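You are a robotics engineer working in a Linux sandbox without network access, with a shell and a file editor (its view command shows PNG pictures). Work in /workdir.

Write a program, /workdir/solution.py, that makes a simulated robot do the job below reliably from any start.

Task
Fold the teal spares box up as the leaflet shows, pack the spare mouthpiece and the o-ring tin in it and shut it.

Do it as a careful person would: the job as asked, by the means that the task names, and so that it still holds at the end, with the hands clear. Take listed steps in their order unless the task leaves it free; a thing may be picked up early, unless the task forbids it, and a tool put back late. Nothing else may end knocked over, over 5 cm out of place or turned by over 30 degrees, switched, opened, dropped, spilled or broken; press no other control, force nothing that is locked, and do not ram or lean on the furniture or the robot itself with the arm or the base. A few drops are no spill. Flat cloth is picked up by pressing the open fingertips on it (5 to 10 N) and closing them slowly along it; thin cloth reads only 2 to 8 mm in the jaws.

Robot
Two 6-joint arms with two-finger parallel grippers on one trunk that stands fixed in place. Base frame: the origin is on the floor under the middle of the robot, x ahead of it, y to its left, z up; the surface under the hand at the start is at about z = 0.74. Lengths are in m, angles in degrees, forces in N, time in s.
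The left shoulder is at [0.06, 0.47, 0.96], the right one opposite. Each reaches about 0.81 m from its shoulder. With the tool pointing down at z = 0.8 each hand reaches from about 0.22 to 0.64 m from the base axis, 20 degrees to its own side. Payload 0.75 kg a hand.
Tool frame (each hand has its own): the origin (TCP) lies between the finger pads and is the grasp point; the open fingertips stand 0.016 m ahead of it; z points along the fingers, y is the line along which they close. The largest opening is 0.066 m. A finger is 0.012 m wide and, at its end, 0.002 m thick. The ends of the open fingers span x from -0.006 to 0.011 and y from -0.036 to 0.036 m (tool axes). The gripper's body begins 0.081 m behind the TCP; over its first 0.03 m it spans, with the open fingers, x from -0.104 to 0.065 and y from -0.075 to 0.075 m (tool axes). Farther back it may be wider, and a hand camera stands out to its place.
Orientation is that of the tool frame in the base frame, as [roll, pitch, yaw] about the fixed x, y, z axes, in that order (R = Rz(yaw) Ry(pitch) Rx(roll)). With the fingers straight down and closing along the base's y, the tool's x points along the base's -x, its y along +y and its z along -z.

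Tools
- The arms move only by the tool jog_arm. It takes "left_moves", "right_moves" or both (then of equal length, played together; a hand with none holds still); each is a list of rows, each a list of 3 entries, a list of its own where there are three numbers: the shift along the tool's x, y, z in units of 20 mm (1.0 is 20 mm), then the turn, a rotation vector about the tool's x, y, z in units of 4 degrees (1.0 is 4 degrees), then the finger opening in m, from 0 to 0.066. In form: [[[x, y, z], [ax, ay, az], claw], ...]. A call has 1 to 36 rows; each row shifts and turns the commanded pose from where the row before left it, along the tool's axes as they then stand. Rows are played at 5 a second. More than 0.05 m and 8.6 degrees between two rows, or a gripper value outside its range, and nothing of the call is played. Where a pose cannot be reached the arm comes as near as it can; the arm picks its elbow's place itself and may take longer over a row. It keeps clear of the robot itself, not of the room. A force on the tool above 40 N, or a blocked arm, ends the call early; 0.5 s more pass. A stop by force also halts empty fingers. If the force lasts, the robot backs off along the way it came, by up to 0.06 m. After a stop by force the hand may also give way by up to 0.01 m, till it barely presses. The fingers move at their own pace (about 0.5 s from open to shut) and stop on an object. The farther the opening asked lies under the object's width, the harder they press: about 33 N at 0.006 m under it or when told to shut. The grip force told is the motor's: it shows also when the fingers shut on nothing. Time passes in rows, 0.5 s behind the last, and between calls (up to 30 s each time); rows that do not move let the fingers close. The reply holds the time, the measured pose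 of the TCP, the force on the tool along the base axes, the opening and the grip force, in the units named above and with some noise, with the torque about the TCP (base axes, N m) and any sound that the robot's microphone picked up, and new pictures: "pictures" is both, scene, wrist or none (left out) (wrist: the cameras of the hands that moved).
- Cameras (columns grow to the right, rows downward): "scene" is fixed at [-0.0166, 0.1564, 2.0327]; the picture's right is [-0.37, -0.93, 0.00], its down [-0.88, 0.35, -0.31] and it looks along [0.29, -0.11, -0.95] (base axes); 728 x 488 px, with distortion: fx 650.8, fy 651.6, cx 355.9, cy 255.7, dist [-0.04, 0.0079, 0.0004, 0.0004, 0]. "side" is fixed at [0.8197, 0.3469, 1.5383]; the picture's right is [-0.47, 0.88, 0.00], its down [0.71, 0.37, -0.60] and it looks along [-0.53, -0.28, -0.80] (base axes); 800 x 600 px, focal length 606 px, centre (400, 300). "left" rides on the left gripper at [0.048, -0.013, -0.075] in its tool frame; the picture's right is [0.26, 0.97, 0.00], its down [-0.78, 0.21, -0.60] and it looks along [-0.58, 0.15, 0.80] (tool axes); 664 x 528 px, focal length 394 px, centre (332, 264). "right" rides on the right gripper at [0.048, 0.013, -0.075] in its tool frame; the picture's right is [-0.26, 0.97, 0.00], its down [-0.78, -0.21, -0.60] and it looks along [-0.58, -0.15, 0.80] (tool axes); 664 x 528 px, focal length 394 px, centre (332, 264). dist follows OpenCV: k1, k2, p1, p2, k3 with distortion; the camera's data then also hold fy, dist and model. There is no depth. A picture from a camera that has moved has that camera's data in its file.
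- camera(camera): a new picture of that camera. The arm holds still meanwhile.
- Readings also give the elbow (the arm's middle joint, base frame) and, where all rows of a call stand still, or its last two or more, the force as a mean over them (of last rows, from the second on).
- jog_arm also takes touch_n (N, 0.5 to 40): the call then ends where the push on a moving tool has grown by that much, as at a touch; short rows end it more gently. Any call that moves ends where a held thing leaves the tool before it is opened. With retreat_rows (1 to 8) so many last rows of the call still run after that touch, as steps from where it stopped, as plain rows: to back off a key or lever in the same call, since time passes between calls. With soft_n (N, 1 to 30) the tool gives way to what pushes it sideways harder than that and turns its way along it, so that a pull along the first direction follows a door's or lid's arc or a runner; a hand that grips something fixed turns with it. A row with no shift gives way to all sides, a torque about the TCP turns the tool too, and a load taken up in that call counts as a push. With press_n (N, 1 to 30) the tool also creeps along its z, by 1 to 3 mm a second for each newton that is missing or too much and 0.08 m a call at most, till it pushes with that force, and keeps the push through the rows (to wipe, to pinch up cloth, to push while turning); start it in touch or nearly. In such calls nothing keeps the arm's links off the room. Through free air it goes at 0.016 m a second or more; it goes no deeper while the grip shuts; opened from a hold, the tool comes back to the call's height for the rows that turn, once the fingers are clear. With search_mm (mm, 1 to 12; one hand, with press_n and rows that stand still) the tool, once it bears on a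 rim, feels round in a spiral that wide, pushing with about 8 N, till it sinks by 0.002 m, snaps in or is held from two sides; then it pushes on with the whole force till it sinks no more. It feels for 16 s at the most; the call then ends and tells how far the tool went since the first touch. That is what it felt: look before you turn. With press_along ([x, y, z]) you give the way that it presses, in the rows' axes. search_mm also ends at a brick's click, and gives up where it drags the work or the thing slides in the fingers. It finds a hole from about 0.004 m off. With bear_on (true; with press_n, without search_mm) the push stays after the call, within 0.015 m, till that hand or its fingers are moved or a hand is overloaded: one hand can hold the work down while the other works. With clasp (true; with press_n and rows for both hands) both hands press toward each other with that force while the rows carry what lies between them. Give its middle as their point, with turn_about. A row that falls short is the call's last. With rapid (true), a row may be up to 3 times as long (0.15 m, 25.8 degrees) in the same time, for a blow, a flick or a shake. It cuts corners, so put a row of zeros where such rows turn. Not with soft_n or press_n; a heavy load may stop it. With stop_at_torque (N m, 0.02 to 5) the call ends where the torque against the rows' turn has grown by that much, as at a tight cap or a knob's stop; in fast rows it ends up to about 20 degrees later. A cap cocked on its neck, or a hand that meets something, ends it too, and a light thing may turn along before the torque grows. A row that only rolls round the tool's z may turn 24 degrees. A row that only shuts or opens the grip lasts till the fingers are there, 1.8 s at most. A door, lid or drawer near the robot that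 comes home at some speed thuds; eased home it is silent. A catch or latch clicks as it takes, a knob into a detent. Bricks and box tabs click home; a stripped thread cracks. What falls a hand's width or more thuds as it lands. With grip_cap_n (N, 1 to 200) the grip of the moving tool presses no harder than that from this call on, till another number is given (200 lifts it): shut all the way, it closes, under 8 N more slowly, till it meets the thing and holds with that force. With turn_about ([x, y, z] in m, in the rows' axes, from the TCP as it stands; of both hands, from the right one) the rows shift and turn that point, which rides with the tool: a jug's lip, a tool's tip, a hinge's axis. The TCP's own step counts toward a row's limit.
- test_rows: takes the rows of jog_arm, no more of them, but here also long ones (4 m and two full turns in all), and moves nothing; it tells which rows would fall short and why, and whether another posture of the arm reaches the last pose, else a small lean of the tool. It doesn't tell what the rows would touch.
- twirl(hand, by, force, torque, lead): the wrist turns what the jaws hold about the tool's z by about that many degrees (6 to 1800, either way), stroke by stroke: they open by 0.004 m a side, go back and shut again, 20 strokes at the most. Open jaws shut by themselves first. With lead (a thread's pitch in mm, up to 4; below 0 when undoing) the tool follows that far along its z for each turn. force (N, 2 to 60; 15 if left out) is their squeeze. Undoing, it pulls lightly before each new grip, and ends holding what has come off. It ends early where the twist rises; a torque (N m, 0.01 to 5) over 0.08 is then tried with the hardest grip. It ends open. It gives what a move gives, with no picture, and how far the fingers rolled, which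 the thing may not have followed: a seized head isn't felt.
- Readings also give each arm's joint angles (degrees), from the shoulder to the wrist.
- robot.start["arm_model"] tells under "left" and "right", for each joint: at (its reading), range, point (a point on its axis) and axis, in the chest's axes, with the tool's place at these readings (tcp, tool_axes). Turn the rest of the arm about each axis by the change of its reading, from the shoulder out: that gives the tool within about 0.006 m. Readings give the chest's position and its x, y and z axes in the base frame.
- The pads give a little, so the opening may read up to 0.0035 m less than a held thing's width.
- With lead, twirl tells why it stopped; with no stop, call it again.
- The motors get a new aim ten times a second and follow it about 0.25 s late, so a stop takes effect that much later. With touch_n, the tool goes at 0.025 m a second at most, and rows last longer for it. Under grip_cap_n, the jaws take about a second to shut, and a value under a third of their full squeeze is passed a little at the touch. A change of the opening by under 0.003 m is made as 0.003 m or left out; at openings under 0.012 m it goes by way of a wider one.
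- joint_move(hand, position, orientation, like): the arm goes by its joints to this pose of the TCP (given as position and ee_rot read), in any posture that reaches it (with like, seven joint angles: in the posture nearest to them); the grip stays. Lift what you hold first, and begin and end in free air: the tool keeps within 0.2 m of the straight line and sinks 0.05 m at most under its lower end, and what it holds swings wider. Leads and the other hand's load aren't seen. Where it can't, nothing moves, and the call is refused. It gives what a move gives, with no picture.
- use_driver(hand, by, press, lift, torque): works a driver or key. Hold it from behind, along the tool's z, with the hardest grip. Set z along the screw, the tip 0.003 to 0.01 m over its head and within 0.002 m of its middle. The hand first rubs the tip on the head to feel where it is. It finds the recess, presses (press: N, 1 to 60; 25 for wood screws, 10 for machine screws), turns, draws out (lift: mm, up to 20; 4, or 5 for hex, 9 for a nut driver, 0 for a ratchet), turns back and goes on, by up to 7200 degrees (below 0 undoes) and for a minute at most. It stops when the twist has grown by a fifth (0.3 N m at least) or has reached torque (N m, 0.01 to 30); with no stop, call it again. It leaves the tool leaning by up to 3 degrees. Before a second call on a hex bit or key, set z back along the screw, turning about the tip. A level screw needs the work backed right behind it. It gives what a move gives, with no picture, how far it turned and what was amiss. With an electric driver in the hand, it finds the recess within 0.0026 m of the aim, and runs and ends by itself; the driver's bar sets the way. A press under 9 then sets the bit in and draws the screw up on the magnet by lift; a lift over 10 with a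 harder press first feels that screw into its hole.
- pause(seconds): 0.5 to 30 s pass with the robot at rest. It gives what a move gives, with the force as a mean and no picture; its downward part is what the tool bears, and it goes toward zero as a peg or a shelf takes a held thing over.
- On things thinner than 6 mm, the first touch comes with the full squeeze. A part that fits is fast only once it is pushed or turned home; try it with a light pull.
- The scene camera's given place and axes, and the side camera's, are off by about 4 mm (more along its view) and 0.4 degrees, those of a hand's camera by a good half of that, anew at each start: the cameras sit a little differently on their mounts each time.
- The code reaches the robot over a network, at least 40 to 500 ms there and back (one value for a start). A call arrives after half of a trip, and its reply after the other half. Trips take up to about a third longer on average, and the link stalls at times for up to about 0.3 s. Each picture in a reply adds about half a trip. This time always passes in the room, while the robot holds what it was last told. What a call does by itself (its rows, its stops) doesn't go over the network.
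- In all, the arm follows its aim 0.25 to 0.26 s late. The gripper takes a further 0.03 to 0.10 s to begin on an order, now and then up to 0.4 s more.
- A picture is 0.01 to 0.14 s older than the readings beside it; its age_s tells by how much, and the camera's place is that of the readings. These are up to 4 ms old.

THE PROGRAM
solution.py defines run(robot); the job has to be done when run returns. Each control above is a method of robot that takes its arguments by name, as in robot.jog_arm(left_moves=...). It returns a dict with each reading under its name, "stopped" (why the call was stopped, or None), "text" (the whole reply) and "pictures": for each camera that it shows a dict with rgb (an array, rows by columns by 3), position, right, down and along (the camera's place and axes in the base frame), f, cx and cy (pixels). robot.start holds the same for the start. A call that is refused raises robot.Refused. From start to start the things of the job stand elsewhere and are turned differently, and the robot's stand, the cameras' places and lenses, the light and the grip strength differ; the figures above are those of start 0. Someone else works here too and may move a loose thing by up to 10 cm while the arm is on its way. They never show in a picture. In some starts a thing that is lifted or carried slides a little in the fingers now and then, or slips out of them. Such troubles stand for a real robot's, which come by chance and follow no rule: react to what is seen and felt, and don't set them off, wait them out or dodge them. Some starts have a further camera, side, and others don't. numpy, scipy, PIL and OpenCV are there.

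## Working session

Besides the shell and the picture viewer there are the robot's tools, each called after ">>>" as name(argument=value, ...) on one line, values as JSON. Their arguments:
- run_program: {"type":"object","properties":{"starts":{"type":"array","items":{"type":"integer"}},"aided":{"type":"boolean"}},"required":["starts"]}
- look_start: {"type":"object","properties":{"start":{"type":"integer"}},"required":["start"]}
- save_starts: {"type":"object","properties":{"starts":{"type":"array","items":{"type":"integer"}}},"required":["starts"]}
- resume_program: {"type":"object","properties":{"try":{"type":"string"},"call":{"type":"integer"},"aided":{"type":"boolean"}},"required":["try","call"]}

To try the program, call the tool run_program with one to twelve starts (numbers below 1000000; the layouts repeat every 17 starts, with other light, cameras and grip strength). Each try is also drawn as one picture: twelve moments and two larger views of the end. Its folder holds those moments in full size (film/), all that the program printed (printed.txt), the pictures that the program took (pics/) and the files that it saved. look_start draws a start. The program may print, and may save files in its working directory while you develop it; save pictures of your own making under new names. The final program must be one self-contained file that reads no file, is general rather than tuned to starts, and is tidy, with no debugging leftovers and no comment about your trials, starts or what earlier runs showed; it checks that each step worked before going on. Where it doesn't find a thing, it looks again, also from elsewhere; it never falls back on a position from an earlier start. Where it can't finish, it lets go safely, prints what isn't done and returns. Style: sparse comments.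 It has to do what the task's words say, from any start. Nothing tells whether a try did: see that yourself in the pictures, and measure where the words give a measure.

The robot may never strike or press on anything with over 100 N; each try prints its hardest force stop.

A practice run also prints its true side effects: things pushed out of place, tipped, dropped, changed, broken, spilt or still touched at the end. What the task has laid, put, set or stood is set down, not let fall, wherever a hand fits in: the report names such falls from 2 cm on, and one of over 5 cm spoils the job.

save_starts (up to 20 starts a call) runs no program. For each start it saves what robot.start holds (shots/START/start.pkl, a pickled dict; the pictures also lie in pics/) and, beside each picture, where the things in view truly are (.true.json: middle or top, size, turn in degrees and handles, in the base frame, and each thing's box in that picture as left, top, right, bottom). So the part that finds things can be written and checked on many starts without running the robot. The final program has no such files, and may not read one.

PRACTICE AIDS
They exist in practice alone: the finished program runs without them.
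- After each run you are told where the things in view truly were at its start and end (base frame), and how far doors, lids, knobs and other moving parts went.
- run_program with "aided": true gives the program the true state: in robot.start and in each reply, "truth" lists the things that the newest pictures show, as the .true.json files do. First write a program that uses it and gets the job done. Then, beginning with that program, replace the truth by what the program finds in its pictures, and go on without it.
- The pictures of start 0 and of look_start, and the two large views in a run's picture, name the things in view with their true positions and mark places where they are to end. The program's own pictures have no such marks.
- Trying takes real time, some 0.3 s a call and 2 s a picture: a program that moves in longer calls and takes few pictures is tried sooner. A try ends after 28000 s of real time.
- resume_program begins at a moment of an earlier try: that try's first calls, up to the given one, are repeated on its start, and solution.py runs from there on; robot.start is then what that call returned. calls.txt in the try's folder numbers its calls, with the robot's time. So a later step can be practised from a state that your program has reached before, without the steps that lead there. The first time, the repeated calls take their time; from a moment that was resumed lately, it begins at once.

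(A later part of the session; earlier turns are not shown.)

```bash
cd /workdir && cp -r src old/src_069 && ls && wc -l src/*.py
```

```text
__pycache__
build.sh
dev
mk.sh
old
pics
runs
shots
solution.py
src
start0
tmp
  272 src/a_arm.py
   98 src/b_box.py
  352 src/c_see.py
  200 src/d_bench.py
  108 src/dev.py
  543 src/e_job.py
 1573 total
```

```bash
cd /workdir && cat src/a_arm.py
```

```text
import re
from collections import namedtuple
from functools import partial

import cv2
import numpy as np
from scipy.ndimage import map_coordinates
from scipy.optimize import least_squares
from scipy.spatial.transform import Rotation

# Lengths are in mm and angles in degrees; metres appear only at the robot's interface.
HANDS = ('left', 'right')
TABLE = 740.0
STAND = 208.0  # Up to this x, the robot's stand overhangs the table.
OPEN, EMPTY = 66.0, 10.0
CORNER = 8.7
Pose = namedtuple('Pose', 'p R gap push', defaults=[np.zeros(3)])


class Failed(Exception):
    pass


def unit(v):
    v = np.asarray(v, float)
    return v / np.linalg.norm(v)


def turn(axis, angle):
    return Rotation.from_rotvec(unit(axis) * angle, degrees=True).as_matrix()


def cos(a):
    return np.cos(np.radians(a))


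def sin(a):
    return np.sin(np.radians(a))


X, Y, Z = np.eye(3)


def aim(heading, dip, roll=0.0):
    """Fingers pointing along a heading and dipping; at roll 0 the camera is underneath."""
    return turn(Z, heading) @ turn(Y, dip + 90) @ turn(Z, roll)


def tip(point, R, gap=0.0, finger=0, across=3.5, push=(0, 0, 0)):
    """The pose that puts a fingertip (-1, +1 along tool y; 0: their middle) at a point."""
    return Pose(np.asarray(point, float) - R @ [across, finger * gap / 2, 16.0], R, gap,
                np.asarray(push, float))


# ---------------------------------------------------------------- arms

UPPER, FORE, HAND, CRANK = 305.9, 300.0, 199.7, 11.3
STIFFNESS = np.array([60.0, 175.0, 150.0, 45.0, 100.0, 30.0])
LIMITS = np.array([[-174, -103, 3, -174, -104, -174], [174, 69, 177, 174, 125, 174]])


class Arm:
    """Kinematics of one arm, with the errors of its readings and its joint friction."""

    def __init__(self, name):
        self.name = name
        self.side = 1 if name == 'left' else -1
        self.signs = np.array([1, 1, 1, -self.side, 1, -self.side])
        self.shoulder = np.array([60.0, 470.0 * self.side, 960.0])
        self.error = np.zeros(12)
        self.sag = np.array([0.0, 1.05, 0.5, 0.0, 0.0, 0.0])
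        self.friction = np.array([0.25, 0.68, 0.42, 0.15, 0.12, 0.35])
        self.slack, self.bent = np.zeros(6), np.zeros(6)
        self.command = self.goal = self.joints = self.read = self.angles = None
        self.unsure = True

    def inverse(self, p, R):
        w = p - HAND * R[:, 2] - self.shoulder
        d = np.linalg.norm(w)
        if d > UPPER + FORE - 2:
            raise Failed('the %s hand cannot reach' % self.name)
        heading, rise = np.degrees([np.arctan2(w[1], w[0]), np.arcsin(w[2] / d)])
        a = np.degrees(np.arccos((UPPER ** 2 + d * d - FORE ** 2) / (2 * UPPER * d)))
        b = np.degrees(np.arccos((FORE ** 2 + d * d - UPPER ** 2) / (2 * FORE * d)))
        M = aim(heading, b - rise).T @ R
        wrist = np.degrees([np.arctan2(M[1, 2], M[0, 2]), np.arccos(np.clip(M[2, 2], -1, 1)),
                            np.arctan2(M[2, 1], -M[2, 0])])
        return np.r_[-self.side * heading, 90 - rise - a - CRANK, a + b + CRANK, wrist]

    def forward(self, q):
        heading = -self.side * q[0]
        upper, fore = aim(heading, q[1] + CRANK - 90), aim(heading, q[1] + q[2] - 90)
        R = fore @ Rotation.from_euler('ZYZ', q[3:], degrees=True).as_matrix()
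        return self.shoulder + UPPER * upper[:, 2] + FORE * fore[:, 2] + HAND * R[:, 2], R

    def raised(self, pose, height):
        """The pose at no less than a height above the table; drawn toward the shoulder if that is out of reach."""
        p = np.maximum(pose.p, [-np.inf, -np.inf, TABLE + height])
        w = p - HAND * pose.R[:, 2] - self.shoulder
        excess = max(1 - np.sqrt(max(590 ** 2 - w[2] ** 2, 1)) / np.hypot(*w[:2]), 0)
        return Pose(p - excess * w * [1, 1, 0], pose.R, pose.gap)

    def true_pose(self, q, error=None):
        e = self.error if error is None else error
        p, R = self.forward(q + e[:6])
        return p + R @ e[6:9] + e[9:], R

    def joints_for(self, pose):
        e = self.error
        return self.inverse(pose.p - pose.R @ e[6:9] - e[9:], pose.R) - e[:6]

    def take(self, reply):
        p = 1000 * np.array(reply[self.name + '_position'])
        R = Rotation.from_euler('xyz', reply[self.name + '_ee_rot'], degrees=True).as_matrix()
        self.read = Pose(p, R, 1000 * reply[self.name + '_opening'])
        self.angles = np.delete(reply[self.name + '_joint angles'], 2) * self.signs

    def here(self):
        return Pose(*self.true_pose(self.inverse(*self.read[:2])), self.read.gap)

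    def restart(self):
        """After a stop the arm is told to stay where it is."""
        self.joints = self.inverse(*self.read[:2])
        self.command = self.forward(self.joints - self.sag * self.levers(self.joints))
        self.goal = self.here()._replace(gap=(self.goal or self.read).gap)
        self.slack, self.bent, self.unsure = np.zeros(6), np.zeros(6), True

    def levers(self, q):
        elbow, fore = UPPER * sin(q[1] + CRANK), FORE * cos(q[1] + q[2] - 90)
        hand = HAND * self.forward(q)[1][:, 2] @ aim(-self.side * q[0], 0)[:, 2]
        return np.array([1, (elbow + fore + 0.15 * hand) / 450, (fore + 0.4 * hand) / 280, 1, 1, 1])

    def bend(self, q, push):
        """How far the soft joints' aims must lie ahead for the fingertips to push with that force."""
        if not push.any():
            return np.zeros(6)
        ends = [p + 16 * R[:, 2] for p, R in map(self.forward, np.vstack([q, q + 0.01 * np.eye(6)]))]
        return np.degrees((np.array(ends[1:]) - ends[0]) / np.radians(0.01) / 1000 @ push / STIFFNESS)

    def learn(self):
        """Adapts sag and friction to where a free move came to rest."""
        miss = np.clip(self.inverse(*self.read[:2]) - self.joints, -0.5, 0.5)
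        self.sag += 0.2 * miss
        self.friction = np.clip(self.friction - 0.15 * miss * self.slack, 0, 1.2)

    def row(self, pose):
        """The jog row to a true pose; each joint's aim leads by its friction."""
        q = self.joints_for(pose)
        bend = self.bend(q, pose.push)
        self.slack = np.clip(self.slack + (q + bend - self.joints - self.bent) / 0.1, -1, 1)
        lead = self.slack * self.friction - self.sag * self.levers(q)
        p0, R0 = self.command
        p, R = self.command = self.forward(np.clip(q + bend + lead, *LIMITS))
        self.joints, self.bent, self.goal = q, bend, pose
        spin = Rotation.from_matrix(R0.T @ R).as_rotvec(degrees=True)
        return [(R0.T @ (p - p0) / 20).tolist(), (spin / 4).tolist(), float(np.clip(pose.gap, 0, OPEN)) / 1000]


def between(a, b, t):
    spin = Rotation.from_matrix(a.R.T @ b.R).as_rotvec()
    return Pose(a.p + t * (b.p - a.p), a.R @ Rotation.from_rotvec(t * spin).as_matrix(),
                a.gap + t * (b.gap - a.gap), a.push + t * (b.push - a.push))


class Motion:
    def __init__(self, robot):
        self.robot = robot
        self.arms, self.clicks = {h: Arm(h) for h in HANDS}, 0
        self.take(robot.start)
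        self.restart()

    def restart(self):
        for arm in self.arms.values():
            arm.restart()

    def take(self, reply):
        self.reply = reply
        self.clicks += reply['text'].count('click')
        for arm in self.arms.values():
            arm.take(reply)

    def send(self, paths):
        before = {h: vars(self.arms[h]).copy() for h in paths}
        try:
            rows = {h + '_moves': [self.arms[h].row(p) for p in path] for h, path in paths.items()}
            self.take(self.robot.jog_arm(**rows))
        except (Failed, self.robot.Refused) as trouble:
            for hand in paths:
                vars(self.arms[hand]).update(before[hand])
            raise Failed(trouble) from None
        for hand in paths:
            if hand + ' hand out of reach' in self.reply['text'] and not self.reply['stopped']:
                self.arms[hand].restart()
                raise Failed('the %s hand fell short' % hand)
        return self.reply['stopped']

    def play(self, paths):
        """Plays the poses row by row. A call that ends because the jaws lost something is taken up again."""
        while any(paths.values()):
            stop = self.send({h: path[:36] for h, path in paths.items()})
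            if not stop:
                paths = {h: path[36:] for h, path in paths.items()}
                continue
            count = max(map(len, paths.values()))
            paths = {h: paths.get(h, [arm.goal] * count) for h, arm in self.arms.items()}
            self.restart()
            if 'left the tool' not in stop:
                raise Failed(stop)
            row = min(int(re.search(r'row (\d+)', stop).group(1)), count) - 1
            paths = {h: [between(self.arms[h].goal, path[row], t) for t in (0.3, 0.7)] + path[row:]
                     for h, path in paths.items()}

    def grip(self, hand, gap, force=200):
        """Moves the fingers alone; they press no harder than the force from now on."""
        arm = self.arms[hand]
        arm.goal = arm.goal._replace(gap=gap)
        self.take(self.robot.jog_arm(**{hand + '_moves': [[[0, 0, 0], [0, 0, 0], gap / 1000]] * 3}, grip_cap_n=force))
        if self.reply['stopped']:
            self.restart()
            raise Failed(self.reply['stopped'])
        return arm.read.gap

    def wait(self, seconds):
        self.take(self.robot.pause(seconds=seconds))

    def move(self, step=25.0, rows=1, **ways):
        """Straight lines through the given true poses, both hands in time with each other."""
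        ways = {h: [w] if isinstance(w, Pose) else w for h, w in ways.items()}
        paths = {h: [] for h in ways}
        last = {h: self.arms[h].goal for h in ways}
        for k in range(max(map(len, ways.values()))):
            target = {h: way[min(k, len(way) - 1)] for h, way in ways.items()}
            n = rows
            for h, b in target.items():
                angle = np.degrees(Rotation.from_matrix(last[h].R.T @ b.R).magnitude())
                n = max(n, int(np.ceil(max(np.linalg.norm(b.p - last[h].p) / step, angle / 6,
                                               np.linalg.norm(b.push - last[h].push) / 5) - 1e-6)))
            for h, b in target.items():
                paths[h] += [between(last[h], b, (i + 1) / n) for i in range(n)]
            last = target
        return self.play(paths)

    def swing(self, **targets):
        """Through free air, by the joints."""
        ends = {h: (self.arms[h].joints, self.arms[h].joints_for(t)) for h, t in targets.items()}
        n = 1 + int(max(np.max(abs(b - a) / [4, 4, 4, 8, 6, 8]) for a, b in ends.values()))
        ways = {h: [Pose(*self.arms[h].true_pose(a + (b - a) * t), targets[h].gap)
                    for t in np.r_[1:n, n - 0.4, n - 0.1, n] / n] for h, (a, b) in ends.items()}
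        self.move(step=36, **ways)
        for hand, pose in targets.items():
            arm = self.arms[hand]
            if arm.unsure or abs(arm.angles - arm.joints).max() > 1.5:
                self.place(hand, pose)
            arm.learn()

    def place(self, hand, pose):
        """Jog rows are relative; after this absolute move the commanded pose is known again."""
        arm = self.arms[hand]
        before = vars(arm).copy()
        arm.row(pose._replace(gap=arm.goal.gap))
        p, R = arm.command
        try:
            self.take(self.robot.joint_move(
                hand=hand, position=(p / 1000).tolist(), like=np.insert(arm.joints * arm.signs, 2, 0).tolist(),
                orientation=Rotation.from_matrix(R).as_euler('xyz', degrees=True).tolist()))
        except self.robot.Refused:
            vars(arm).update(before)
            return
        arm.unsure = False
        if self.reply['stopped']:
            self.restart()
            raise Failed(self.reply['stopped'])
```

```bash
cd /workdir && cat src/d_bench.py
```

```text
# ---------------------------------------------------------------- moving and looking round the box

TUBE = 29.0


def shifted(pose, shift, gap=None):
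    return Pose(pose.p + shift, pose.R, pose.gap if gap is None else gap)


def from_above(point, heading, gap):
    return tip(point, aim(heading, 90), gap)


class Bench(Motion):
    """Poses are given in the frame of the box, as far as it is known."""

    def __init__(self, robot):
        super().__init__(robot)
        self.box = Tracker(self)
        self.items, self.off_centre = {}, np.zeros(3)

    def world(self, pose, place=None):
        x, y, yaw = self.box.place if place is None else place
        Q = turn(Z, yaw)
        return Pose(Q @ pose.p + [x, y, TABLE], Q @ pose.R, pose.gap, Q @ pose.push)

    def go(self, step=25.0, rows=1, **ways):
        self.move(step, rows, **{h: [self.world(p) for p in ([w] if isinstance(w, Pose) else w)]
                                 for h, w in ways.items()})

    def fly(self, **poses):
        self.swing(**{h: self.world(p) for h, p in poses.items()})

    def rise(self, *hands, height=105):
        """Takes the push off the hands and lifts them straight up, above the box's walls."""
        arms = [self.arms[h] for h in hands]
        self.move(**{arm.name: [shifted(arm.goal, 0), arm.raised(arm.goal, height)] for arm in arms})

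    def approach(self, **poses):
        """Comes to the poses from above and looks once more before anything is touched."""
        self.rise(*poses)
        self.fly(**{h: shifted(p, max(105 - p.p[2], 0) * Z) for h, p in poses.items()})
        self.go(**poses)
        self.check(*[h for h, p in poses.items() if p.gap > 0] or ['scene'])

    def hold_down(self, hand, pose):
        self.go(**{hand: shifted(pose, 4 * Z)})
        self.go(4, **{hand: [shifted(pose, 0), pose]})

    def let_go(self, tries=3):
        """Opens both hands a little and takes them up and away from the box."""
        try:
            for hand, arm in self.arms.items():
                self.move(**{hand: shifted(arm.goal, 0)})
                self.grip(hand, min(max(arm.read.gap, arm.goal.gap) + 22, OPEN))
                if arm.goal.p[2] < TABLE + 200:
                    self.move(**{hand: shifted(arm.goal, 20 * Z - 45 * arm.goal.R[:, 2])})
            self.rise(*HANDS, height=200)
        except Failed:
            if tries > 1:
                return self.let_go(tries - 1)
            for hand, arm in self.arms.items():
                self.place(hand, arm.raised(arm.goal._replace(R=aim(-90 * arm.side, 75)), 260))

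    def stand_back(self):
        """Leaves the fixed camera a free view."""
        self.rise(*HANDS, height=220)
        self.swing(**{h: tip([360, 470 * arm.side, 1000], aim(0, 70), OPEN) for h, arm in self.arms.items()})

    def overlook(self):
        self.rise(*HANDS, height=220)
        self.swing(**{h: tip([360, 200 * arm.side, 980], aim(-90 * arm.side, 75), OPEN) for h, arm in self.arms.items()})

    def watch(self):
        """Both hands' cameras look at the box from their sides."""
        self.rise(*HANDS, height=130)
        heights = {'left': 140 + 2.5 * min(self.box['back'], 30), 'right': 140}
        place = np.clip(self.box.place, [270, -125, -35], [480, 105, 35])
        self.swing(**{h: self.world(tip([0, arm.side * heights[h], heights[h]], aim(-90 * arm.side, 62), OPEN), place)
                      for h, arm in self.arms.items()})

    def picture(self, camera):
        return Picture(camera, self.robot.camera(camera=camera)['pictures'][camera])

    def look(self, *cameras, outcomes=(), span=45):
        """Brings the estimate up to date; if the pictures don't fit it, the box is sought anew, turned within a span."""
        pictures = {camera: self.picture(camera) for camera in cameras}
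        if span < 180 and self.box.update(list(pictures.values()), outcomes):
            return
        pictures['scene'] = pictures.get('scene') or self.picture('scene')
        before = self.box.place
        self.box.search(pictures.values() if span == 180 else [pictures['scene']], span)
        if not self.box.update(list(pictures.values()), outcomes):
            self.box.moved_to(before)
            raise Failed('the box was not recognised')

    def look_round(self, *stands, **how):
        """Looks from one stand after another until the box is recognised."""
        for stand in stands:
            try:
                stand()
                return self.look(*HANDS, 'scene', **how)
            except Failed as trouble:
                print('Looking again: %s.' % trouble)
        raise Failed('the box was not found')

    def check(self, *cameras):
        before = self.box.place
        self.look(*cameras)
        if (abs(self.box.place - before) > [20, 20, 8]).any():
            raise Failed('the box has moved')

    def survey(self, count=4):
        """Views of the flat blank from several sides tell how each arm truly stands."""
        views = [([0, 70, 140], 62, 0), ([30, 40, 80], 80, 90), ([-40, 30, 70], 50, -10), ([0, 70, 90], 42, 90)]
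        self.watch()
        for hand, arm in self.arms.items():
            middle = np.r_[np.clip(self.box.place[:2], [340, -60], [400, 60]), TABLE]
            for point, dip, roll in views[:count] + views[:1]:
                R = aim(-90 * arm.side, dip, -roll * arm.side)
                self.swing(**{hand: tip(middle + np.multiply(point, [1, arm.side, 1]), R, OPEN)})
                self.look(hand)
            self.watch()

    def spot(self, item, camera, near=None):
        picture = self.picture(camera)
        window = ((220, -520), (640, 560)) if near is None else (near[:2] - 100, near[:2] + 100)
        finder = picture.find_tin if item == 'tin' else picture.find_mouthpiece
        return finder(self.box.camera(picture), *window)

    def sightings(self, item):
        """Where it was seen last, where the fixed camera sees it, and then where the hands' cameras do."""
        yield self.items.pop(item, None)
        self.stand_back()
        yield self.spot(item, 'scene')
        for hand, arm in self.arms.items():
            for y in (380, 230, 80):
                self.stand_back()
                self.swing(**{hand: from_above([280, y * arm.side, TABLE + 230], 0, OPEN)})
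                place = self.spot(item, hand)
                self.stand_back()
                yield place

    def pick(self, item):
        """Takes the item from above; gives the hand that holds it."""
        for place in self.sightings(item):
            if place is None:
                continue
            hand = 'left' if place[1] > self.box.place[1] else 'right'
            self.rise(hand, height=220 if self.box['back'] > 15 else 120)
            for height in (130, 70):
                heading = place[2] % 180 - 180 * (hand == 'left') if item == 'mouthpiece' else 0
                self.swing(**{hand: from_above([*place[:2], TABLE + height], heading, OPEN)})
                place = self.spot(item, hand, place)
                if place is None:
                    break
            else:
                self.items[item] = place
                self.grasp(item, hand, heading)
                return hand
        raise Failed('the %s was not found' % item)

    def grasp(self, item, hand, heading):
        """The mouthpiece is taken across its tube; on the wider flange it would roll out of the jaws."""
        place = self.items[item]
        offsets, gap = ((12, 16), 54) if item == 'mouthpiece' else ((0,), 62)
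        for offset in offsets:
            shift = offset * turn(Z, place[2]) @ X
            pose = from_above(np.r_[place[:2], TABLE + 3.5] + shift, heading, gap)
            self.move(12, **{hand: [shifted(self.arms[hand].goal, 0, gap), shifted(pose, 35 * Z), pose]})
            self.off_centre = shift @ pose.R
            if self.grip(hand, 0, 16) < TUBE + 5 or offset == offsets[-1]:
                break
            self.grip(hand, gap)
        if self.arms[hand].read.gap < EMPTY:
            raise Failed('the %s was missed' % item)

    def carry(self, item, hand, pose, height):
        """Sets the held item down at the pose, by way of the given height, and looks where it lies."""
        arm = self.arms[hand]
        self.items[item] = None
        start, width, pose = arm.goal, arm.read.gap, shifted(pose, pose.R @ self.off_centre)
        way = [arm.raised(p, height) for p in (start, between(start, pose, 0.5), pose)]
        try:
            for target in way + [arm.raised(pose, min(height, 90)), shifted(pose, 22 * Z)]:
                self.move(15, **{hand: target})
                if arm.read.gap < EMPTY:
                    raise Failed('the %s slipped from the fingers' % item)
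            # A thing that has rolled over in the jaws hangs lower.
            self.move(8, **{hand: shifted(pose, np.clip(width - arm.read.gap, 0, 13) * Z)})
        except Failed:
            if arm.read.gap >= EMPTY:
                self.move(15, **{hand: [arm.raised(arm.goal, height), way[0], start]})
            raise
        self.grip(hand, min(arm.read.gap + 12, OPEN))
        self.rise(hand, height=90)
        self.grip(hand, OPEN)
        self.items[item] = self.spot(item, hand, pose.p)
```

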